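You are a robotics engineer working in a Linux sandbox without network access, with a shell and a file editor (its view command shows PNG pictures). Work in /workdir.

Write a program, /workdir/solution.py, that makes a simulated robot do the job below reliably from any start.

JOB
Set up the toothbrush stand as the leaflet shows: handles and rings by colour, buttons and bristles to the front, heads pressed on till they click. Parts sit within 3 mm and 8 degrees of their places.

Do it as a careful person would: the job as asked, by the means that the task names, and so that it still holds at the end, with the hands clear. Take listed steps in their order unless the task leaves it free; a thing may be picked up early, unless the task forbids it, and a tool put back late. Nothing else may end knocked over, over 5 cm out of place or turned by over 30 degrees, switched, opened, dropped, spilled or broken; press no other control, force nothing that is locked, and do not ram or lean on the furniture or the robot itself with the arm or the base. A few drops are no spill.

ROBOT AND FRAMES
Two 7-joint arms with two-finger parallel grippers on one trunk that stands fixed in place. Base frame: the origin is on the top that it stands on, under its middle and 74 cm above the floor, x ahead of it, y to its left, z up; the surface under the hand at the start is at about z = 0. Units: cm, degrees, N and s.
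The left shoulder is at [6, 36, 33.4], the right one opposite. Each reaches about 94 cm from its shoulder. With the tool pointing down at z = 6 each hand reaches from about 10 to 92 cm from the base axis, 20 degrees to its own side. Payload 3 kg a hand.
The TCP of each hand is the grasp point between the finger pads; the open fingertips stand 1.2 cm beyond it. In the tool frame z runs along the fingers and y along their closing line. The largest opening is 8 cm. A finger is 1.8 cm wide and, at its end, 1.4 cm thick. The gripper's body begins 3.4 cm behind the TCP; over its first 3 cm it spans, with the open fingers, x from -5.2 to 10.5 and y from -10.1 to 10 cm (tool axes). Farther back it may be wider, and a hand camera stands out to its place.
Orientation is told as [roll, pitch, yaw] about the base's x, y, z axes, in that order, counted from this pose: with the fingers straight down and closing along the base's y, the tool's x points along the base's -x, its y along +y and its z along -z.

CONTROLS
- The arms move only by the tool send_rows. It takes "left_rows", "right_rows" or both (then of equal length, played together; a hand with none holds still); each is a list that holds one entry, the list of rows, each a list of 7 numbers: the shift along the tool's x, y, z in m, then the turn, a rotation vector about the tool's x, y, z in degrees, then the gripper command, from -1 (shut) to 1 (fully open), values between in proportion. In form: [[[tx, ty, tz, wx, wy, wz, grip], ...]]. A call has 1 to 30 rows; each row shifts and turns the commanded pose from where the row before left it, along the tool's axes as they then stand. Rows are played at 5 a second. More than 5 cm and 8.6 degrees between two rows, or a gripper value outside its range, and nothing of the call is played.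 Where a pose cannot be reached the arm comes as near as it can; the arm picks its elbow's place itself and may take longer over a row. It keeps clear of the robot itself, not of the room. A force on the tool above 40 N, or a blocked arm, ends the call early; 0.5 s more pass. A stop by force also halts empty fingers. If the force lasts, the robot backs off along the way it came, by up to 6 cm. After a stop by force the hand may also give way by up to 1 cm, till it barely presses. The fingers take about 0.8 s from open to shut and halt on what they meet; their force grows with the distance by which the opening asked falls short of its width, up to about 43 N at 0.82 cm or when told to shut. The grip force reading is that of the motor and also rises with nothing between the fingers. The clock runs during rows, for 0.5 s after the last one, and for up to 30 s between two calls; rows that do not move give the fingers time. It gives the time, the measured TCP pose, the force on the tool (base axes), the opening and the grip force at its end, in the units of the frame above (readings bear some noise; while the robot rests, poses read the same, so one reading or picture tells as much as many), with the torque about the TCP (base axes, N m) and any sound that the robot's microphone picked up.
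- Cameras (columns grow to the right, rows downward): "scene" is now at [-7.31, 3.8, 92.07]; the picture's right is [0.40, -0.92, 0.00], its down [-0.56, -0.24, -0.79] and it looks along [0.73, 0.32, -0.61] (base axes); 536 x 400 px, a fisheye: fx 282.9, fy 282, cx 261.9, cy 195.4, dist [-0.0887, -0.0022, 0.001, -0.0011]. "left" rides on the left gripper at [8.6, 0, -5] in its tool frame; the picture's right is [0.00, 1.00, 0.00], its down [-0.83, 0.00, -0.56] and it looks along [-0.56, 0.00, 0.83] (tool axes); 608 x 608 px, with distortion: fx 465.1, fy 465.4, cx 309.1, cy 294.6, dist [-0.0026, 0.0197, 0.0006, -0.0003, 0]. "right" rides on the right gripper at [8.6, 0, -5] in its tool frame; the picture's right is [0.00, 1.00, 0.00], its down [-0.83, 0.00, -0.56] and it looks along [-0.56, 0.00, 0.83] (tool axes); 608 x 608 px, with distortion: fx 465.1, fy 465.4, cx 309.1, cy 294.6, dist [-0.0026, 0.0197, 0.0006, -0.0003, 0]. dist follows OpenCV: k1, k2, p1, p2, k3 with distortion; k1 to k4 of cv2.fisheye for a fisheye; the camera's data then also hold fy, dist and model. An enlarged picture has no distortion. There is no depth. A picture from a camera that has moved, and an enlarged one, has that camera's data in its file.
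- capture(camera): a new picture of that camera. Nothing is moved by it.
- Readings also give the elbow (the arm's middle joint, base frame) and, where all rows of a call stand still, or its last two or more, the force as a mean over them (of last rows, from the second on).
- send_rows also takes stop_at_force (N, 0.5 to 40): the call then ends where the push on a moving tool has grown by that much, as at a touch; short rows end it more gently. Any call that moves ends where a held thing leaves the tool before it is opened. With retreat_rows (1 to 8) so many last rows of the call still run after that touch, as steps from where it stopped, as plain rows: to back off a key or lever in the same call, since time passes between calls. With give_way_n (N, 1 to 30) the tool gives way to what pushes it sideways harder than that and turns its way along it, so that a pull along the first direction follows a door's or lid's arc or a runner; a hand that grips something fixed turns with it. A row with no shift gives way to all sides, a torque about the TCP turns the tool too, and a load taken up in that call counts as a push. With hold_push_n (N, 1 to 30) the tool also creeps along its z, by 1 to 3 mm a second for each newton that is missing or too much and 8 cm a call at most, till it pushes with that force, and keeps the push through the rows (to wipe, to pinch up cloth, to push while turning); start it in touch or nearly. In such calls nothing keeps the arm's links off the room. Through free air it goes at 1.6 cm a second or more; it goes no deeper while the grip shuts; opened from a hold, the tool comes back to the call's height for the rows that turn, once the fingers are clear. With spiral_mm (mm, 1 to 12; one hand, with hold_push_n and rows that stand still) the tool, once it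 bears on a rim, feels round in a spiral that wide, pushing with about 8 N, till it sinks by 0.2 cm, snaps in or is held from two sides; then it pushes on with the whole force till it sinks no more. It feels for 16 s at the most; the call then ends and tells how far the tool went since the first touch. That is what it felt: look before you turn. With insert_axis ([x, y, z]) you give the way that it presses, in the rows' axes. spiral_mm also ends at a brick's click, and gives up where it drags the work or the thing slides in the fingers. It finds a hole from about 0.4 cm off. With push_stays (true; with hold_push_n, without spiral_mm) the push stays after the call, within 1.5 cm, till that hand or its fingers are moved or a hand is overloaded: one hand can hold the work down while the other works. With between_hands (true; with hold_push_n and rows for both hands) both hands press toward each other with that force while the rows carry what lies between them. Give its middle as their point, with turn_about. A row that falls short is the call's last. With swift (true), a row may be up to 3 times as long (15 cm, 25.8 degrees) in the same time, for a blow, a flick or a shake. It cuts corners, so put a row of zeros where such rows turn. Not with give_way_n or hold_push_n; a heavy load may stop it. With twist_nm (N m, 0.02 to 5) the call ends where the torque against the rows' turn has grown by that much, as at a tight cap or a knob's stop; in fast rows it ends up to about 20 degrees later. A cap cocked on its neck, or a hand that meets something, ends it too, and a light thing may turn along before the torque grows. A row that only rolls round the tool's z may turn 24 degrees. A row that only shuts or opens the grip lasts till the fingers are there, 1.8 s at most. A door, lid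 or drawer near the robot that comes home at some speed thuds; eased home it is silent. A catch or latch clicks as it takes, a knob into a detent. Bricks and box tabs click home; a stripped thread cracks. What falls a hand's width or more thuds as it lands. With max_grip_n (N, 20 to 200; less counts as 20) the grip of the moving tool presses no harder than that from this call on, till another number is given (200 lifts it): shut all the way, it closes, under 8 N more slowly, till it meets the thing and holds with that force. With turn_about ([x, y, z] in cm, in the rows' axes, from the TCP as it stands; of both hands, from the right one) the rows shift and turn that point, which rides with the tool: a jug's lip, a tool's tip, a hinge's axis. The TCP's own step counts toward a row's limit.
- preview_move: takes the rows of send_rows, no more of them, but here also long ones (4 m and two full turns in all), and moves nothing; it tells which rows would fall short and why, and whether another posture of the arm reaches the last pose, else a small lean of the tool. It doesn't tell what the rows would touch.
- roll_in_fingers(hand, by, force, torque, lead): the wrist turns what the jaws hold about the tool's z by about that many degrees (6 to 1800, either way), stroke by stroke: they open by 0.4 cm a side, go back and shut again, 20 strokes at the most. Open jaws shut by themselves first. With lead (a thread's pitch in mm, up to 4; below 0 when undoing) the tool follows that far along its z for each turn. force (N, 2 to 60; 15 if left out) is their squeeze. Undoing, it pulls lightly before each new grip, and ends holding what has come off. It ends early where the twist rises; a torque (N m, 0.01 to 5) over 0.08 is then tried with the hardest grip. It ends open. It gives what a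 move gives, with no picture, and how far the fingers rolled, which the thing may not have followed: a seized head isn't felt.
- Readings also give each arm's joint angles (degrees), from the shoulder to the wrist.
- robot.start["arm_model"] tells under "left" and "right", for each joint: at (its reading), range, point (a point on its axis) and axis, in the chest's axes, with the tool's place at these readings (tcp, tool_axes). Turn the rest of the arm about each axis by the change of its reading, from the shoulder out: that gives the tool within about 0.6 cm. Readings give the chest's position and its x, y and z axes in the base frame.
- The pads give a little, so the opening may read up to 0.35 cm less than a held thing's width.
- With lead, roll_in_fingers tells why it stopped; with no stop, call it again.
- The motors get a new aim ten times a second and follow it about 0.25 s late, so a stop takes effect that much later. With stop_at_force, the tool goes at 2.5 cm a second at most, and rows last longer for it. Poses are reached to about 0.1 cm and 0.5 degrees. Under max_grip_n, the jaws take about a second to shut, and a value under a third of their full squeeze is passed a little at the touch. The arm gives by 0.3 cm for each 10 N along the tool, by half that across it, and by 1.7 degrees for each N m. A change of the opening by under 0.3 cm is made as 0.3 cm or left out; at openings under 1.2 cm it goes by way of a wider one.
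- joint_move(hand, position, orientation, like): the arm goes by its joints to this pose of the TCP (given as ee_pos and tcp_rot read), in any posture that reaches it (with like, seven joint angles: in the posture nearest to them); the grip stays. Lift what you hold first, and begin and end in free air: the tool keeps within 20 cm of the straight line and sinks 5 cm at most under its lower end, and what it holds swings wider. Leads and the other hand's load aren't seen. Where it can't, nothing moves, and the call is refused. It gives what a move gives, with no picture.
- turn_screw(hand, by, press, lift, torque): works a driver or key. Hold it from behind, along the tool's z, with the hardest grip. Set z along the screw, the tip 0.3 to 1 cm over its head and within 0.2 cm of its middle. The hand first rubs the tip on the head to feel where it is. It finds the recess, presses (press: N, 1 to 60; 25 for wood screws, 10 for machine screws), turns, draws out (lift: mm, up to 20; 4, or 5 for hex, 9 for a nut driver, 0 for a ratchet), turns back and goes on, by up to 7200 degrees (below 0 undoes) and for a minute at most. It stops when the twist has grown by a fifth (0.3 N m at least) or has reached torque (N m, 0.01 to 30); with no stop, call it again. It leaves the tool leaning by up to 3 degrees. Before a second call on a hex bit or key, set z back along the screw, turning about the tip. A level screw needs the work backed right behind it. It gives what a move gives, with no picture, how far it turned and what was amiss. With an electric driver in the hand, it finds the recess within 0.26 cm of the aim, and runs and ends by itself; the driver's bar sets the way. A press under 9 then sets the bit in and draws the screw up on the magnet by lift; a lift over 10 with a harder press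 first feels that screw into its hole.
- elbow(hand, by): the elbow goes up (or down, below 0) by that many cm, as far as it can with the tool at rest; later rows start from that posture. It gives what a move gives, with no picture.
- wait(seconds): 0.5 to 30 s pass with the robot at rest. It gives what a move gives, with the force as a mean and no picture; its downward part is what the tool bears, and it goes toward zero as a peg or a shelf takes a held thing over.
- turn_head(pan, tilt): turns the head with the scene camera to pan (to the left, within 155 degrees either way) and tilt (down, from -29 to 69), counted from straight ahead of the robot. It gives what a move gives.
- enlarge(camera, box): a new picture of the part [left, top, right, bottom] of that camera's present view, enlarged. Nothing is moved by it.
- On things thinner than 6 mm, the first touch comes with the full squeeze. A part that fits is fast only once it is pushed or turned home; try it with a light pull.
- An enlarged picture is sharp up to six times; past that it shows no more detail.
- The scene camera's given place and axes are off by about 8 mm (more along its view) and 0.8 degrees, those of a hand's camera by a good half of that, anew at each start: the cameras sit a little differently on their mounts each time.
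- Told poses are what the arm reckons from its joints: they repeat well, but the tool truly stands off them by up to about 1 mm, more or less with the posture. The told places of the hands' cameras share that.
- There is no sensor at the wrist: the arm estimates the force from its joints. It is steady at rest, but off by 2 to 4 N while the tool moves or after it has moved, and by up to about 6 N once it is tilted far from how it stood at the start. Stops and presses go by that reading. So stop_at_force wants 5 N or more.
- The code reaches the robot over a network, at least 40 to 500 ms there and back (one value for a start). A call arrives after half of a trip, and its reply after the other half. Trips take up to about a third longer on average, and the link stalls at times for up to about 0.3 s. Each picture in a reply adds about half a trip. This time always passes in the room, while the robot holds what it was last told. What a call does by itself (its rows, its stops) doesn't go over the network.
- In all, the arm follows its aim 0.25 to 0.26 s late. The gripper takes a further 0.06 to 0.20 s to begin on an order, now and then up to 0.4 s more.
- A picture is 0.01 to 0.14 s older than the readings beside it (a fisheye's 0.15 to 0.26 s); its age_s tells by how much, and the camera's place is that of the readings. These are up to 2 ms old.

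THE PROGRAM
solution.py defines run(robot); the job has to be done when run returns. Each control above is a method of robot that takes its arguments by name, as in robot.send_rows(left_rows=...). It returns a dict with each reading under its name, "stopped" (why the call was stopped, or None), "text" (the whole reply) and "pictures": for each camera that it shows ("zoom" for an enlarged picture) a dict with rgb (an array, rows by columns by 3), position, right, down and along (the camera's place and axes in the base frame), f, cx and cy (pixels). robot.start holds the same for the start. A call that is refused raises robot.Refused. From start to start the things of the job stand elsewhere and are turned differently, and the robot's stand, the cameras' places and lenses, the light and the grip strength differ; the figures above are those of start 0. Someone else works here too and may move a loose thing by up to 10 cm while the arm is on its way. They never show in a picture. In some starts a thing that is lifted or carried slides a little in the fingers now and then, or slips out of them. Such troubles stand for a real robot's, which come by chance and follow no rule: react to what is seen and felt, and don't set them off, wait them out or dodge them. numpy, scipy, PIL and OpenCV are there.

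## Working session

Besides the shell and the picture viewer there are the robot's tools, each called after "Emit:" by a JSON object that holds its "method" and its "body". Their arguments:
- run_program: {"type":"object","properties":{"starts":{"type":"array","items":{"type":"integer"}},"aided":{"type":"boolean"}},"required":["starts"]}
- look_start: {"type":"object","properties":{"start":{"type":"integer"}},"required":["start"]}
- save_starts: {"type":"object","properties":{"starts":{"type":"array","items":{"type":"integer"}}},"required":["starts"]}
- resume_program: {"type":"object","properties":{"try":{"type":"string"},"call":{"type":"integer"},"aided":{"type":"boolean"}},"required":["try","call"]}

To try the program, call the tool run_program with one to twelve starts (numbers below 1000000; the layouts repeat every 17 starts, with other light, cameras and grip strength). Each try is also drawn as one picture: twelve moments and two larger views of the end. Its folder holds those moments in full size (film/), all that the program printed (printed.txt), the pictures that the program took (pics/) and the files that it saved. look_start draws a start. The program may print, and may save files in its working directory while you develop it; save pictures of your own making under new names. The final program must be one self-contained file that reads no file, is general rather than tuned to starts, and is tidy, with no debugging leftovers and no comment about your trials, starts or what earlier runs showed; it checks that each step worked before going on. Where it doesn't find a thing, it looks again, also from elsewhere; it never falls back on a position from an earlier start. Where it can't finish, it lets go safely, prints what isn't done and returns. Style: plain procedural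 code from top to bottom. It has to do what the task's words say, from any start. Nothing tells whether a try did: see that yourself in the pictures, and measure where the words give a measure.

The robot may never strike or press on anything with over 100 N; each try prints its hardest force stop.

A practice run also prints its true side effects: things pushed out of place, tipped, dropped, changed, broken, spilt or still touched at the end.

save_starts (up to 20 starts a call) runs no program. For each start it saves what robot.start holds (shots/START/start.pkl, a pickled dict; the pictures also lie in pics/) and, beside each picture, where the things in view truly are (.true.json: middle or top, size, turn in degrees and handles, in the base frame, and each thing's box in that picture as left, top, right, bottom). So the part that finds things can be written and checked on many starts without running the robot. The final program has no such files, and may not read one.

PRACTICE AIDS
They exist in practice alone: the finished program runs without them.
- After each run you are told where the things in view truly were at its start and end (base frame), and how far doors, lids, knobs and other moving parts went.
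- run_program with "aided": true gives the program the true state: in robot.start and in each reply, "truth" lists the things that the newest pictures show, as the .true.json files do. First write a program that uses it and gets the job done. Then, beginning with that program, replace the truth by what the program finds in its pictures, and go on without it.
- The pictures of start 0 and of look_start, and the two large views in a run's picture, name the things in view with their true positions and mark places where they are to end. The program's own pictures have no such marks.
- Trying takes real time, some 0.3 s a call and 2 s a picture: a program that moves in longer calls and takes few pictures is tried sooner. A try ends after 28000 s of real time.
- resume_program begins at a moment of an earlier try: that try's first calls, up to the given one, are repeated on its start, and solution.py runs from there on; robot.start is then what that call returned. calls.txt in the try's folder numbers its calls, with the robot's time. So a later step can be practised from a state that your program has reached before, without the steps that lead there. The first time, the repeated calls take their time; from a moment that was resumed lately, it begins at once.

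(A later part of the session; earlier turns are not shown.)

```bash
cd /workdir; ls; wc -l src/*.py dev/*.py; cat src/a_maths.py src/b_shapes.py
```

```text
__pycache__
build.sh
dev
pics
runs
shots
solution.py
src
start0
view
    82 src/a_maths.py
   206 src/b_shapes.py
   234 src/c_vision.py
   135 src/d_find.py
   285 src/e_arms.py
   212 src/f_survey.py
   423 src/g_job.py
    32 dev/base.py
    40 dev/cal0.py
    26 dev/cal1.py
    32 dev/collect.py
     5 dev/ed.py
    35 dev/exp1.py
    53 dev/exp2.py
    20 dev/geo.py
    10 dev/m180.py
    40 dev/meas.py
    12 dev/mont.py
    66 dev/off.py
    19 dev/reach.py
    27 dev/rect.py
    41 dev/shapefit.py
    80 dev/trace.py
    32 dev/tsurvey.py
  2147 total
"""Sets up the toothbrush stand in the order of its leaflet.

Lengths are in cm and angles in degrees. A pose is a 4 x 4 matrix. The frame of
a part has its origin in the middle of its foot, z along its axis and x to its
front. The frame of the stand lies on its plate, with x to the side of the dots.
"""
import cv2
import numpy as np
from scipy.optimize import least_squares
from scipy.spatial.transform import Rotation

UP = np.array([0.0, 0.0, 1.0])


# ------------------------------------------------------------------ poses

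def frame(origin=(0, 0, 0), turn=(0, 0, 0)):
    """The pose with this origin and this rotation vector."""
    pose = np.eye(4)
    pose[:3, :3] = cv2.Rodrigues(np.radians(np.array(turn, float)))[0]
    pose[:3, 3] = origin
    return pose


def inverse(pose):
    return np.linalg.inv(pose)


def carry(pose, points):
    return np.asarray(points, float) @ pose[:3, :3].T + pose[:3, 3]


def moved(pose, by):
    return frame(by) @ pose


def rotation_of(pose):
    return Rotation.from_matrix(pose[:3, :3]).as_rotvec(degrees=True)


def is_near(pose, other, shift, turn):
    offset = inverse(other) @ pose
    return length(offset[:3, 3]) < shift and length(rotation_of(offset)) < turn


def heading(vector):
    return np.degrees(np.arctan2(vector[1], vector[0]))


def direction(angle):
    return np.array([np.cos(np.radians(angle)), np.sin(np.radians(angle)), 0.0])


def wrap(angle, period=360.0):
    return (angle + period / 2) % period - period / 2


def lean_of(pose):
    return np.degrees(np.arccos(np.clip(pose[2, 2], -1, 1)))


def is_fallen(pose):
    return lean_of(pose) > 35


def length(vectors):
    return np.linalg.norm(vectors, axis=-1)


def unit(vectors):
    return vectors / np.maximum(length(vectors)[..., None], 1e-9)


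def grid(*axes):
    return np.stack(np.meshgrid(*axes, indexing='ij'), -1).reshape(-1, len(axes)).astype(float)


def span(half, step):
    count = int(round(half / step))
    return np.arange(-count, count + 1) * step


# ------------------------------------------------------------------ the kit

def circle(z, radius, centre=(0, 0)):
    """Points and tangents round a level circle."""
    angles = np.linspace(0, 2 * np.pi, int(np.clip(36 * radius, 14, 44)), endpoint=False)
    cos, sin = np.cos(angles), np.sin(angles)
    return np.c_[centre[0] + radius * cos, centre[1] + radius * sin, z + 0 * cos, -sin, cos, 0 * cos]


def line(start, end):
    """Points and tangents along a straight edge."""
    start, end = np.array(start, float), np.array(end, float)
    count = max(2, int(length(end - start) / 0.3))
    points = start + (np.arange(count)[:, None] + 0.5) / count * (end - start)
    return np.c_[points, np.tile(unit(end - start), (count, 1))]


def rectangle(z, half, centre=(0, 0)):
    corners = [(centre[0] + a * half[0], centre[1] + b * half[1], z)
               for a, b in ((1, 1), (-1, 1), (-1, -1), (1, -1))]
    return np.vstack([line(corners[i - 1], corners[i]) for i in range(4)])


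def placed(pose, rows):
    """Rows of a point and a direction, carried by the pose."""
    return np.c_[carry(pose, rows[:, :3]), rows[:, 3:] @ pose[:3, :3].T]


def turned(outline, circles=(), bands=(), faces=(), solid=None, pose=None):
    """A turned body: its outline of (z, radius), its round edges, its coloured bands and end faces."""
    outline = np.array(outline, float)
    sides = np.vstack([line((z0, r0, 0), (z1, r1, 0))
                       for (z0, r0), (z1, r1) in zip(outline, outline[1:]) if z1 - z0 > 0.25])
    angles = np.linspace(0, 2 * np.pi, 12, endpoint=False)
    outward = np.c_[np.cos(angles), np.sin(angles), 0 * angles]
    patches = []
    for low, high, colour in bands:
        for z in line((0, 0, low), (0, 0, high))[::3, 2]:
            patches.append((colour, np.c_[outward * np.interp(z, *outline.T) + z * UP, outward]))
    for z, radius, colour in faces:
        patches.append((colour, np.c_[outward * radius + z * UP, np.tile(UP if z else -UP, (12, 1))]))
    return dict(pose=np.eye(4) if pose is None else pose, patches=patches, outline=outline,
                solid=outline if solid is None else np.array(solid, float),
                sides=np.c_[sides[:, :2], sides[:, 4] / sides[:, 3]],
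                edges=np.vstack([np.zeros((0, 6))] + [circle(*c) for c in circles]))


def shape(height, radius, bodies=(), edges=(), patches=(), box=None):
    """The model of a thing. Edges are points with tangents, patches points with normals, discs points with radii."""
    edges, patches, discs = [np.zeros((0, 6))] + list(edges), list(patches), [np.zeros((0, 4))]
    if box is not None:
        discs.append(grid([0], np.linspace(-1, 1, 4) * (box[1] - box[0]), np.linspace(0, height, 5), [box[0] + 0.1]))
    for body in bodies:
        heights, radii = body['outline'].T
        levels = np.union1d(heights, np.arange(heights[0], heights[-1], 1.5))
        discs.append(np.c_[carry(body['pose'], levels[:, None] * UP), np.interp(levels, heights, radii)])
        edges.append(placed(body['pose'], body['edges']))
        patches += [(colour, placed(body['pose'], rows)) for colour, rows in body['patches']]
    return dict(height=height, radius=radius, bodies=list(bodies), box=box,
                edges=np.vstack(edges), discs=np.vstack(discs),
                patches=np.vstack([np.zeros((0, 6))] + [rows for _, rows in patches]),
                colours=np.array([colour for colour, rows in patches for _ in rows]))


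def resting(model, lean, upper=0.0):
    """The model's pose on the floor under its middle, leaning toward -x with its side at the heading upper on top."""
    pose = frame(turn=(0, -lean, 0)) @ frame(-UP * model['height'] / 2, -UP * upper)
    if model['box'] is not None:
        lowest = carry(pose, (grid((-1, 1), (-1, 1), (-1, 1)) + UP) * model['box'])[:, 2]
    else:
        lowest = carry(pose, model['discs'][:, :3])[:, 2] - model['discs'][:, 3] * np.sin(np.radians(lean))
    return moved(pose, -UP * lowest.min())


def facing_front(z):
    return frame((0, 0, z), (0, 90, 0))


def handle_shape(colour):
    body = turned([(0, 1.35), (11.2, 1.35), (11.21, 1.15), (12.4, 1.07), (12.41, 0.49), (13.2, 0.44),
                   (13.21, 0.2), (15, 0.18)],
                  circles=[(0.07, 1.34), (11.2, 1.33), (11.2, 1.15), (12.4, 1.0), (13.2, 0.4)],
                  bands=[(1.7, 11, colour)])
    button = placed(facing_front(8.97), circle(1.42, 0.59))
    stripe = [line((1.38, y, 3.7), (1.38, y, 7.3)) for y in (-0.22, 0.22)]
    return shape(15, 1.35, [body], edges=[button] + stripe)


def head_shape():
    stem = turned([(0, 0.72), (1.9, 0.71), (3.4, 0.5), (4.8, 0.33), (5.7, 0.33)], circles=[(0.04, 0.71)])
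    disc = turned([(-0.37, 0.63), (0.2, 0.63), (0.21, 0.5), (0.9, 0.5)], circles=[(-0.37, 0.62), (0.9, 0.48)],
                  pose=facing_front(6.28))
    tufts = [placed(facing_front(6.28) @ frame(turn=UP * angle), line((0.47, 0, 0.25), (0.47, 0, 0.9)))
             for angle in np.arange(22.5, 360, 45)]
    return shape(6.9, 0.7, [stem, disc], edges=tufts)


def ring_shape(colour):
    return shape(0.8, 1.0, [turned([(0, 1.0), (0.8, 1.0)], circles=[(0, 1.0), (0.8, 1.0), (0.8, 0.58)],
                                   bands=[(0.25, 0.85, colour)], faces=[(0.8, 0.8, colour), (0, 0.8, colour)])])


def floss_shape():
    sides = [np.c_[grid([0.8 * s], (-1.4, 0, 1.4), (0.7, 1.4, 3.9)), np.tile((s, 0, 0), (9, 1))] for s in (-1, 1)]
    sides += [np.c_[grid([0], [2.1 * s], (0.8, 2.3, 3.8)), np.tile((0, s, 0), (3, 1))] for s in (-1, 1)]
    sides += [np.c_[grid([0], (-1.4, -0.5, 0.5, 1.4), [2.3 + 2.3 * s]), np.tile((0, 0, s), (4, 1))] for s in (-1, 1)]
    return shape(4.6, 2.2, patches=[('pink', rows) for rows in sides], box=np.array([0.79, 2.1, 2.3]))


COLOURS = ('red', 'green', 'blue')

# Middle on the plate, height of the rim, inner and outer radius (for the floss: half sizes).
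SOCKETS = {
    'first cup': ((-3.6, -10.5), 0.8, 2.63, 2.90),
    'second cup': ((-3.6, -3.0), 0.8, 2.63, 2.90),
    'floss': ((-3.6, 10.8), 1.4, (0.97, 2.26), (1.19, 2.49)),
    'pump': ((-3.6, 4.2), 1.6, 1.96, 2.23),
    'pot': ((2.6, 11.5), 1.4, 1.71, 1.98),
    'timer': ((2.6, 6.4), 1.6, 1.21, 1.48),
    'red': ((2.6, -11.0), 2.4, 1.505, 1.77),
    'green': ((2.6, -5.0), 2.4, 1.505, 1.77),
    'blue': ((2.6, 1.0), 2.4, 1.505, 1.77),
}
PLATE_HALF = np.array([7.0, 14.5])
PLATE_HEIGHT = 1.4
TRAY_MIDDLE = np.array([5.5, 0.0])
TRAY_HALF = np.array([15.0, 39.0])
TRAY_HEIGHT = 0.9


def rim_edges(name):
    centre, z, *sizes = SOCKETS[name]
    return np.vstack([(rectangle if name == 'floss' else circle)(z, size, centre) for size in sizes])


def post(height, radius):
    """A solid that takes the room of a socket or a holder."""
    if np.ndim(radius):
        return shape(height, radius[1], box=np.array([*radius, height / 2]))
    return shape(height, radius, [turned([(0, radius), (height, radius)])])


POSTS = {name: post(z, outer) for name, (_, z, _, outer) in SOCKETS.items()}

SHAPES = {
    'stand': shape(2.4, 15.0, edges=[rim_edges(name) for name in SOCKETS]),
    'cup': shape(8.5, 2.85, [turned(
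        [(0, 2.45), (8.5, 2.85)], circles=[(0.08, 2.43), (8.46, 2.83), (8.48, 2.54)],
        bands=[(1, 8.4, 'teal')], faces=[(8.5, 2.0, 'teal'), (0, 1.6, 'teal')])]),
    'floss': floss_shape(),
    'pump': shape(13.6, 1.8, [turned(
        [(0, 1.82), (11.05, 1.81), (12.8, 1.57), (13.6, 1.13)],
        circles=[(0.2, 1.79), (2.1, 1.81), (2.95, 1.81), (9.5, 1.81), (10.52, 1.81), (11.03, 1.79), (13.6, 1.1)],
        bands=[(2.2, 2.9, 'purple'), (9.7, 10.4, 'purple'), (11.2, 13.4, 'purple')], faces=[(13.6, 0.6, 'purple')])]),
    'pot': shape(6.4, 1.6, [turned(
        [(0, 1.56), (5.2, 1.56), (5.21, 1.6), (6.4, 1.6)],
        circles=[(0.12, 1.54), (1.61, 1.57), (1.94, 1.57), (4.6, 1.57), (4.96, 1.57), (5.2, 1.6), (6.34, 1.59)],
        bands=[(0.4, 1.4, 'yellow'), (2.0, 3.2, 'yellow')], faces=[(0, 1.0, 'yellow')])]),
    'timer': shape(8.6, 1.05, [
        turned([(0, 1.05), (1.9, 1.05)], circles=[(0.05, 1.03), (1.88, 1.03)],
               bands=[(1.0, 1.9, 'orange')], faces=[(0, 0.6, 'orange')]),
        turned([(1.9, 0.7), (3.2, 0.68), (4.3, 0.1), (5.4, 0.68), (6.7, 0.7)]),
        turned([(6.7, 1.01), (8.6, 1.03)], circles=[(6.7, 1.01), (8.56, 1.03)],
               bands=[(6.9, 8.5, 'orange')], faces=[(8.6, 0.6, 'orange')])]),
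    'head': head_shape(),
    'cover': shape(10.0, 1.45, [turned(
        [(0, 1.45), (9.5, 1.44), (10, 1.33)], circles=[(0, 1.45), (9.52, 1.43), (10, 1.33)],
        solid=[(9.5, 1.42), (10, 1.33)])]),
    **{colour + ' handle': handle_shape(colour) for colour in COLOURS},
    **{colour + ' ring': ring_shape(colour) for colour in COLOURS},
}

BRISTLES = dict(SHAPES['head'], bodies=SHAPES['head']['bodies'][1:],
                edges=SHAPES['head']['edges'][SHAPES['head']['edges'][:, 2] > 5])

# Hue, its tolerance, and the least saturation, in a picture where the plate has PLATE_TINT.
HUES = {
    'red': (4, 12, 0.36), 'orange': (25, 9, 0.58), 'yellow': (48, 11, 0.52), 'green': (122, 28, 0.24),
    'teal': (174, 18, 0.27), 'blue': (218, 15, 0.24), 'purple': (272, 26, 0.25), 'pink': (347, 15, 0.22),
}
PLATE_TINT = np.array([1.066, 1.016, 0.918])

# Height and radius of the rings and pegs that hold parts on the tray.
HOLDERS = {'handle': (1.3, 1.85), 'pump': (1.3, 2.3), 'timer': (1.0, 1.55),
           'ring': (0.7, 0.4), 'head': (1.2, 0.2), 'cover': (0.7, 1.15)}

# For each kind: heights at which it may be gripped (the best first), its width there, how far it
# slides into or onto its place, and the height of that place on the handle that carries it.
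KINDS = {
    'cup': dict(grips=(7.0, 7.6), width=5.65, entry=0.8),
    'floss': dict(grips=(3.5, 3.8), width=4.2, entry=1.4),
    'pump': dict(grips=(10.9,), width=3.6, entry=1.6),
    'pot': dict(grips=(5.3, 5.9), width=3.2, entry=1.4),
    'timer': dict(grips=(7.6, 8.1), width=2.1, entry=1.6),
    'handle': dict(grips=(11.85,), width=2.7, entry=2.4),
    'ring': dict(grips=(1.35,), width=2.0, entry=2.6, seat=12.4),
    'head': dict(grips=(3.9,), width=1.25, entry=1.8, seat=13.2),
    'cover': dict(grips=(8.4, 9.3), width=2.9, entry=8.9, seat=11.2),
}

# The leaflet's steps: the part's kind and the socket that it goes into or above.
STEPS = ([('cup', 'first cup'), ('cup', 'second cup')]
         + [(kind, kind) for kind in ('floss', 'pump', 'pot', 'timer')]
         + [(kind, colour) for kind in ('handle', 'ring', 'head', 'cover') for colour in COLOURS])
```

```bash
cd /workdir; cat src/c_vision.py src/d_find.py
```

```text
# ------------------------------------------------------------------ pictures

def make_view(picture, mount=None, balance=1.0, tool=None, opening=8.0):
    """A picture without distortion, with its edge directions; the fingers are masked out."""
    lens = np.array([[picture['f'], 0, picture['cx']], [0, picture.get('fy', picture['f']), picture['cy']], [0, 0, 1]])
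    rgb = np.asarray(picture['rgb'], np.float32)
    size = rgb.shape[1::-1]
    if 'dist' in picture:
        maps = cv2.initUndistortRectifyMap(lens, np.array(picture['dist'], float), None, lens, size, cv2.CV_32FC1)
        rgb = np.clip(cv2.remap(rgb, *maps, cv2.INTER_CUBIC, borderMode=cv2.BORDER_REPLICATE), 0, 255)
    told = np.eye(4)
    told[:3] = np.array([picture[key] for key in ('right', 'down', 'along', 'position')], float).T
    tone = cv2.GaussianBlur(rgb, (0, 0), 0.8) + 25
    view = dict(lens=lens, told=told, camera=told if mount is None else told @ mount, tone=tone, tints={},
                hsv=cv2.cvtColor(cv2.GaussianBlur(rgb, (0, 0), 1.2) * np.float32(balance) / 255, cv2.COLOR_RGB2HSV))
    clear = np.zeros(rgb.shape[:2], np.float32)
    clear[5:-5, 5:-5] = 1
    if tool is not None:
        for side in (-1, 1):
            corners = [(x, side * (opening / 2 + y), z) for x in (-1.0, 1.0)
                       for y, z in ((-0.08, 1.35), (1.6, 1.35), (-0.08, -0.7), (3.2, -1.8), (1.0, -3.4), (3.2, -3.4))]
            cv2.fillConvexPoly(clear, cv2.convexHull(project(view, carry(tool, corners)).astype(np.int32)), 0)
    dx, dy = (cv2.Sobel(np.log(tone), cv2.CV_32F, *order, scale=1 / 8) for order in ((1, 0), (0, 1)))
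    xx, yy, xy = (cv2.GaussianBlur(product.sum(2), (0, 0), 0.8) for product in (dx * dx, dy * dy, dx * dy))
    view['noise'] = float(np.sqrt(np.percentile(xx + yy, 35)))
    scale = clear / (xx + yy + (3 * view['noise']) ** 2 + 0.004 ** 2)
    view['flow'] = np.dstack([(xx - yy) * scale, 2 * xy * scale, clear])
    return view


def project(view, points):
    local = (points - view['camera'][:3, 3]) @ view['camera'][:3, :3]
    return pixels(view, local)


def pixels(view, local):
    lens = view['lens']
    return local[..., :2] / np.maximum(local[..., 2:], 0.5) * lens.diagonal()[:2] + lens[:2, 2]


def sample(image, places):
    """The picture's values at a 2-D array of pixel places; zero outside of it."""
    if not places.size:
        return np.zeros(places.shape[:2] + image.shape[2:], np.float32)
    return cv2.remap(image, np.clip(places, -9, 3000).astype(np.float32), None, cv2.INTER_LINEAR)


def tint(view, colour):
    """How well each pixel has this colour, from 0 to 1."""
    if colour not in view['tints']:
        hue, tolerance, saturation = HUES[colour]
        hsv = view['hsv']
        view['tints'][colour] = (np.clip((tolerance - abs(wrap(hsv[..., 0] - hue))) / 6 + 0.5, 0, 1)
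                                 * np.clip((hsv[..., 1] - saturation) / 0.12 + 0.5, 0, 1) * view['flow'][..., 2])
    return view['tints'][colour]


# ------------------------------------------------------------------ what a model looks like

def hidden(model, pose, points, eye):
    """Which of the points the model hides from the eye."""
    result = np.zeros(len(points), bool)
    if model['box'] is not None:
        into = inverse(pose @ frame(UP * model['box'][2]))
        start, ray = carry(into, points), carry(into, eye) - carry(into, points) + 1e-9
        ends = np.stack([(side * (model['box'] - 0.15) - start) / ray for side in (-1, 1)])
        result |= np.maximum(ends.min(0).max(1), 0) < ends.max(0).min(1)
    for body in model['bodies']:
        into = inverse(pose @ body['pose'])
        start, ray = carry(into, points), carry(into, eye) - carry(into, points) + 1e-9
        heights, radii = body['solid'].T
        square = (ray[:, :2] ** 2).sum(1)
        nearest = -(start[:, :2] * ray[:, :2]).sum(1) / square
        half = np.sqrt(np.maximum(nearest ** 2 - ((start[:, :2] ** 2).sum(1) - radii.max() ** 2) / square, 0))
        ends = (np.array([[heights[0] + 0.03], [heights[-1] - 0.06]]) - start[:, 2]) / ray[:, 2]
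        first = np.maximum(np.maximum(nearest - half, ends.min(0)), 0)
        last = np.minimum(np.minimum(nearest + half, ends.max(0)), 1)
        steps = first[:, None] + (last - first)[:, None] * np.linspace(0.04, 0.96, 10)
        along = start[:, None] + steps[..., None] * ray[:, None]
        inside = length(along[..., :2]) < np.interp(along[..., 2], heights, radii) - 0.05
        result |= (last > first) & inside.any(1)
    return result


def outline(model, eye):
    """Points and tangents of the model's outline, in its own frame, as seen from the eye."""
    rows = [model['edges']]
    for body in model['bodies']:
        x, y, z = carry(inverse(body['pose']), eye)
        height, radius, slope = body['sides'].T
        cosine = (radius + slope * (z - height)) / max(np.hypot(x, y), 1e-6)
        height, radius, slope, cosine = (values[abs(cosine) < 0.95] for values in (height, radius, slope, cosine))
        for side in (-1, 1):
            angle = np.arctan2(y, x) + side * np.arccos(cosine)
            outward = np.c_[np.cos(angle), np.sin(angle), 0 * angle]
            rows.append(placed(body['pose'], np.c_[outward * radius[:, None] + UP * height[:, None],
                                                   outward * slope[:, None] + UP]))
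    if model['box'] is not None:
        rounding = 0.3
        core, middle = model['box'] - rounding, UP * model['box'][2]
        for along in np.eye(3):
            first, second = np.roll(along, 1), np.roll(along, 2)
            for a, b in ((1, 1), (-1, 1), (-1, -1), (1, -1)):
                corner = middle + core * (a * first + b * second)
                normal = unit(np.cross(along, eye - corner))
                normal *= np.sign(normal @ (a * first + b * second))
                if min(a * normal @ first, b * normal @ second) >= 0:
                    rows.append(line(*(corner + rounding * normal + end * core * along for end in (-1, 1))))
    return np.vstack(rows)


def in_sight(points, eye, solids):
    """Which of the points none of the solids (model and pose) hides from the eye."""
    seen, rays = np.ones(len(points), bool), unit(points - eye)
    for model, pose in solids:
        centres = carry(pose, model['discs'][:, :3]) - eye
        if ((centres ** 2).sum(1) - (rays @ centres.T) ** 2 < model['discs'][:, 3] ** 2 + 1).any():
            seen &= ~hidden(model, pose, points, eye)
    return seen


def visible_edges(view, model, pose, others=()):
    """The model's edge points that the view shows, and the edges' normals in the picture."""
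    eye = view['camera'][:3, 3]
    rows = outline(model, carry(inverse(pose), eye))
    points, tangents = carry(pose, rows[:, :3]), rows[:, 3:] @ pose[:3, :3].T
    seen = in_sight(points, eye, [(model, pose), *others])
    seen &= abs((unit(points - eye) * unit(tangents)).sum(1)) < 0.97
    points, tangents = points[seen], tangents[seen]
    along = unit(project(view, points + 0.01 * tangents) - project(view, points))
    return points, np.c_[-along[:, 1], along[:, 0]]


def visible_patches(view, model, pose, others=()):
    eye = view['camera'][:3, 3]
    points, normals = carry(pose, model['patches'][:, :3]), model['patches'][:, 3:] @ pose[:3, :3].T
    seen = ((unit(eye - points) * normals).sum(1) > 0.25) & in_sight(points, eye, [(model, pose), *others])
    return points[seen], model['colours'][seen]


# ------------------------------------------------------------------ finding models in pictures

def changes_of(deltas, pivot):
    """Rigid motions from rows of a shift and a rotation vector, both in the pivot's frame."""
    motions = np.tile(np.eye(4), (len(deltas), 1, 1))
    motions[:, :3, :3] = Rotation.from_rotvec(deltas[:, 3:], degrees=True).as_matrix()
    motions[:, :3, 3] = deltas[:, :3]
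    return pivot @ motions @ inverse(pivot)


def evidence(views, model, pose, changes, others=(), stride=1):
    """For each change of the pose: how well the edges agree, and how well the colours do."""
    edge, edges, colour, colours = np.zeros((4, len(changes)))
    for view in views:
        into = (inverse(view['camera']) @ changes).astype(np.float32)

        def places(points):
            return pixels(view, points.astype(np.float32) @ into[:, :3, :3].transpose(0, 2, 1) + into[:, None, :3, 3])

        points, normals = (rows[::stride] for rows in visible_edges(view, model, pose, others))
        flow = sample(view['flow'], places(points))
        edge += flow[..., 0] @ (normals[:, 0] ** 2 - normals[:, 1] ** 2) + flow[..., 1] @ (2 * normals.prod(1))
        edges += flow[..., 2].sum(1)
        points, names = (rows[::stride] for rows in visible_patches(view, model, pose, others))
        for name in set(names):
            where = places(points[names == name])
            colour += sample(tint(view, name), where).sum(1)
            colours += sample(view['flow'], where)[..., 2].sum(1)
    return edge / np.maximum(edges + 12 / stride, 55 / stride), (colour + 0.5) / (colours + 0.5)


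def rate(views, model, pose, changes=np.eye(4)[None], others=(), stride=1):
    edge, colour = evidence(views, model, pose, changes, others, stride)
    return edge * np.clip(colour / 0.5, 0.1, 1)


def climb(views, model, pose, spread, pivot=None, others=(), rounds=5, doubt=0.0):
    """Improves a pose by ever smaller random changes within the spread (shift and turn); doubt holds it back."""
    random, best = np.random.default_rng(0), np.zeros(6)
    pivot = frame(pose[:3, 3]) if pivot is None else pivot
    for scale in 0.6 ** np.arange(rounds):
        shares = best + random.uniform(-scale, scale, (400, 6)) * (np.arange(400) > 0)[:, None] * (np.array(spread) > 0.03)
        changes = changes_of(shares * spread, pivot)
        ratings = rate(views, model, changes[0] @ pose, changes @ inverse(changes[0]), others, stride=2)
        best = shares[np.argmax(ratings - doubt * (shares ** 2).sum(1))]
    return changes_of(best[None] * spread, pivot)[0] @ pose


def difference(pose, expected, pivot):
    """The shift and the turn, in the pivot's frame, that take the expected pose to this one."""
    offset = inverse(pivot) @ pose @ inverse(expected) @ pivot
    return np.r_[offset[:3, 3], rotation_of(offset)]


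def nearest_edges(view, places, normals, reach):
    """Distances along the normals to the picture's edges, and where there is one."""
    steps = np.arange(-reach - 1, reach + 1.01, 0.5)
    across = places[:, None] + steps[:, None] * normals[:, None]
    profile = sum(sample(view['tone'], across + k * normals[:, None, ::-1] * (1, -1)) for k in (-1.5, 0, 1.5))
    profile /= profile.mean(1, keepdims=True) + 1
    slope, steps = length(profile[:, 2:] - profile[:, :-2]), steps[1:-1]
    peaks = (slope[:, 1:-1] >= slope[:, :-2]) & (slope[:, 1:-1] > slope[:, 2:])
    merit = peaks * np.sqrt(slope[:, 1:-1]) * np.exp(-0.7 * (steps[1:-1] / reach) ** 2)
    best, rows = merit.argmax(1) + 1, np.arange(len(places))
    before, peak, after = (slope[rows, best + k] for k in (-1, 0, 1))
    found = (merit.max(1) > 0) & (peak > 1.5 * view['noise'])
    found &= sample(view['flow'], across[:, [0, -1]])[..., 2].min(1) > 0.99
    return steps[best] + 0.25 * (before - after) / np.minimum(before - 2 * peak + after, -1e-6), found


def fit(views, model, pose, expected, sigma, pivot=None, others=()):
    """Fits the model's edges to the pictures. The pose is expected within sigma (shift and turn)."""
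    pivot = frame(expected[:3, 3]) if pivot is None else pivot
    delta = difference(pose, expected, pivot)
    for reach in (4, 3, 2, 1.5):
        changes = changes_of(delta + np.r_[np.zeros((1, 6)), np.eye(6) * 0.01], pivot)
        pose = changes[0] @ expected
        slopes, gaps = [np.zeros((0, 6))], [np.zeros(0)]
        for view in views:
            points, normals = visible_edges(view, model, pose, others)
            if len(points):
                places = np.array([project(view, carry(change @ inverse(changes[0]), points)) for change in changes])
                distance, found = nearest_edges(view, places[0], normals, reach)
                slopes.append((((places[1:] - places[0]) * normals).sum(2).T / 0.01)[found])
                gaps.append(distance[found])
        slopes, gaps, step = np.vstack(slopes), np.concatenate(gaps), np.zeros(6)
        for _ in range(6):
            weighted = slopes.T * 0.5 / (1 + ((gaps - slopes @ step) / (0.35 * reach)) ** 2)
            step = np.linalg.solve(weighted @ slopes + np.diag(1 / np.square(sigma)),
                                   weighted @ gaps - delta / np.square(sigma))
        delta = delta + step
    return changes_of(delta[None], pivot)[0] @ expected


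def shifts_of(offsets):
    changes = np.tile(np.eye(4), (len(offsets), 1, 1))
    changes[:, :offsets.shape[1], 3] = offsets
    return changes


def pixel_size(view, point):
    return length(view['camera'][:3, 3] - point) / view['lens'][0, 0]


def find_stand(view, near, half):
    """The stand's pose within half of a point, from the rims of its round sockets, and its rating."""
    step = 2.0 * pixel_size(view, near)
    axis, margin = span(half + 13, step), int(13 / step)
    offsets = shifts_of(grid(axis, axis))
    slack = np.ones((2 * int(0.4 / step) + 1,) * 2, np.uint8)
    maps = []
    for name, (centre, z, inner, outer) in SOCKETS.items():
        if name != 'floss':
            rim = shape(z, outer, edges=[circle(z, inner)[::2], circle(z, outer)[1::2]])
            found = np.concatenate([rate([view], rim, frame(near), part) for part in np.array_split(offsets, 8)])
            maps.append((centre, cv2.dilate(found.reshape(len(axis), -1).astype(np.float32), slack)))
    best, count = (-1, None), len(axis) - 2 * margin
    for yaw in range(0, 360, 2):
        total = 0
        for centre, found in maps:
            row, column = margin + np.round(carry(frame(turn=UP * yaw), (*centre, 0))[:2] / step).astype(int)
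            total = total + found[row:row + count, column:column + count]
        total = cv2.blur(total, (3, 3))
        row, column = np.unravel_index(total.argmax(), total.shape)
        if total.max() > best[0]:
            best = total.max(), frame(near + (axis[margin + row], axis[margin + column], 0), UP * yaw)
    poses = []
    for height in span(1.2, 0.6):
        ray = view['camera'][:3, 3] - best[1][:3, 3]
        pose = climb([view], SHAPES['stand'], moved(best[1], ray / ray[2] * height), (0.4, 0.4, 0.3, 0, 0, 1.5))
        poses.append(fit([view], SHAPES['stand'], pose, pose, (1, 1, 1, 1, 1, 2)))
    ratings = [rate([view], SHAPES['stand'], pose)[0] for pose in poses]
    return poses[int(np.argmax(ratings))], max(ratings)


def calibrate(views, poses):
    """The camera's true place on its mount, and the stand's pose, from the stand's pose in each view."""
    corners = np.array([(*centre, z) for centre, z, _, _ in SOCKETS.values()])
    seen = [project(view, carry(pose, corners)) for view, pose in zip(views, poses)]
    shown = [sample(view['flow'], places[None])[0, :, 2] for view, places in zip(views, seen)]

    def misses(values):
        mount, stand = frame(values[:3], values[3:6]), frame(values[6:9], UP * values[9])
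        return np.concatenate([((pixels(view, carry(inverse(view['told'] @ mount) @ stand, corners)) - places)
                                * weight[:, None]).ravel() for view, places, weight in zip(views, seen, shown)])

    start = np.r_[np.zeros(6), poses[0][:3, 3], heading(poses[0][:3, 0])]
    values = least_squares(lambda v: np.r_[misses(v), v[:6] * 2], start, loss='soft_l1').x
    return frame(values[:3], values[3:6]), frame(values[6:9], UP * values[9]), float(np.std(misses(values)))


def sweep(views, model, attitudes, middles, half=2.0):
    """The best pose in each square round the middles, for each attitude: a list of (rating, pose), best first."""
    found = []
    rough = shifts_of(grid(span(half, 0.5), span(half, 0.5)))
    for middle in middles:
        useful = showing(views, model, moved(attitudes[0], middle))
        if not useful:
            continue
        step = 2.2 * min(pixel_size(view, middle) for view in useful)
        for attitude in attitudes:
            pose = moved(attitude, middle)
            changes = shifts_of(grid(span(half, step), span(half, step)))
            if len(model['colours']):
                coloured = rough[evidence(useful, model, pose, rough, stride=3)[1] > 0.3, :2, 3]
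                if not len(coloured):
                    continue
                changes = changes[(abs(changes[:, None, :2, 3] - coloured).max(2) < 0.5).any(1)]
            ratings = rate(useful, model, pose, changes, stride=3)
            found.append((ratings.max(), changes[ratings.argmax()] @ pose))
    return sorted(found, key=lambda entry: -entry[0])


def shows(view, point, margin=0):
    column, row = project(view, np.asarray(point, float))
    height, width = view['flow'].shape[:2]
    return margin < column < width - margin and margin < row < height - margin


def showing(views, model, pose):
    """The views that show all of the thing from nearby."""
    ends = carry(pose, [(0, 0, 0), (0, 0, model['height'])])
    return [view for view in views
            if all(shows(view, end, 12) for end in ends) and length(view['camera'][:2, 3] - ends[0, :2]) < 42]


def white_balance(views, stand):
    """The gains that give the stand's plate its usual tint."""
    points = carry(stand, grid([-0.1], (-8, -2, 2.5, 8.5), [0]))
    colours = np.vstack([sample(view['tone'], project(view, points)[None])[0] - 25 for view in views])
    plate = np.median(colours[colours.min(1) > 0], axis=0)
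    return PLATE_TINT * plate.mean() / plate


def locate(views, model, expected, tight, loose, pivot=None, others=(), doubt=0.01):
    """The model's pose and rating: within the tight spread of the expected pose, unless the loose one fits better."""
    pivot, results = frame(expected[:3, 3]) if pivot is None else pivot, []
    for spread, rounds in ((np.array(tight), 4), (np.array(loose), 7)):
        pose = climb(views, model, expected, 2 * spread, pivot, others, rounds, 4 * doubt)
        pose = fit(views, model, pose, expected, spread, pivot, others)
        results.append((pose, rate(views, model, pose, others=others)[0]))
    margin = 0.05 + doubt * ((difference(pose, expected, pivot) / loose) ** 2).sum()
    return results[int(results[1][1] > results[0][1] + margin)]


def find_button(views, colour, pose, others):
    """How far a handle is turned from the pose: to where its white marks show, else to a side that is unseen."""
    angles = span(177, 3)
    normals = np.array([direction(angle) for angle in angles])
    points = carry(pose, [1.38 * normals + z * UP for z in (10.6, 9.1, 7.95, 6.5)])
    score = -abs(angles) / 1000
    for view in views:
        eye, places = view['camera'][:3, 3], project(view, points)
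        seen = (in_sight(points.reshape(-1, 3), eye, others).reshape(4, -1) * sample(view['flow'], places)[..., 2]).min(0)
        seen *= np.clip((normals @ unit(carry(inverse(pose), eye) * (1, 1, 0)) - 0.4) / 0.25, 0, 1)
        hue, saturation = view['hsv'][..., 0], view['hsv'][..., 1]
        above, button, between, stripe = sample(saturation * np.cos(np.radians(hue - HUES[colour][0])), places)
        paler = np.clip((np.minimum(above, between) - button) / 0.2, 0, 1) + np.clip((between - stripe) / 0.3, 0, 1)
        score += sum(np.roll(seen * (paler - 0.7), shift) for shift in range(-3, 4)) / 7
    return angles[score.argmax()]


def find_bristles(views, pose, others):
    """How far a head is turned from the pose."""
    coarse, fine = span(165, 15), span(6, 3)
    changes = changes_of(np.outer(fine, (0, 0, 0, 0, 0, 1)), pose)
    ratings = np.concatenate([rate(views, BRISTLES, pose @ frame(turn=UP * angle), changes, others) for angle in coarse])
    angles = grid(coarse, fine).sum(1)
    return angles[np.argmax(ratings - 0.1 * np.minimum(abs(angles) / 20, 1))]
```

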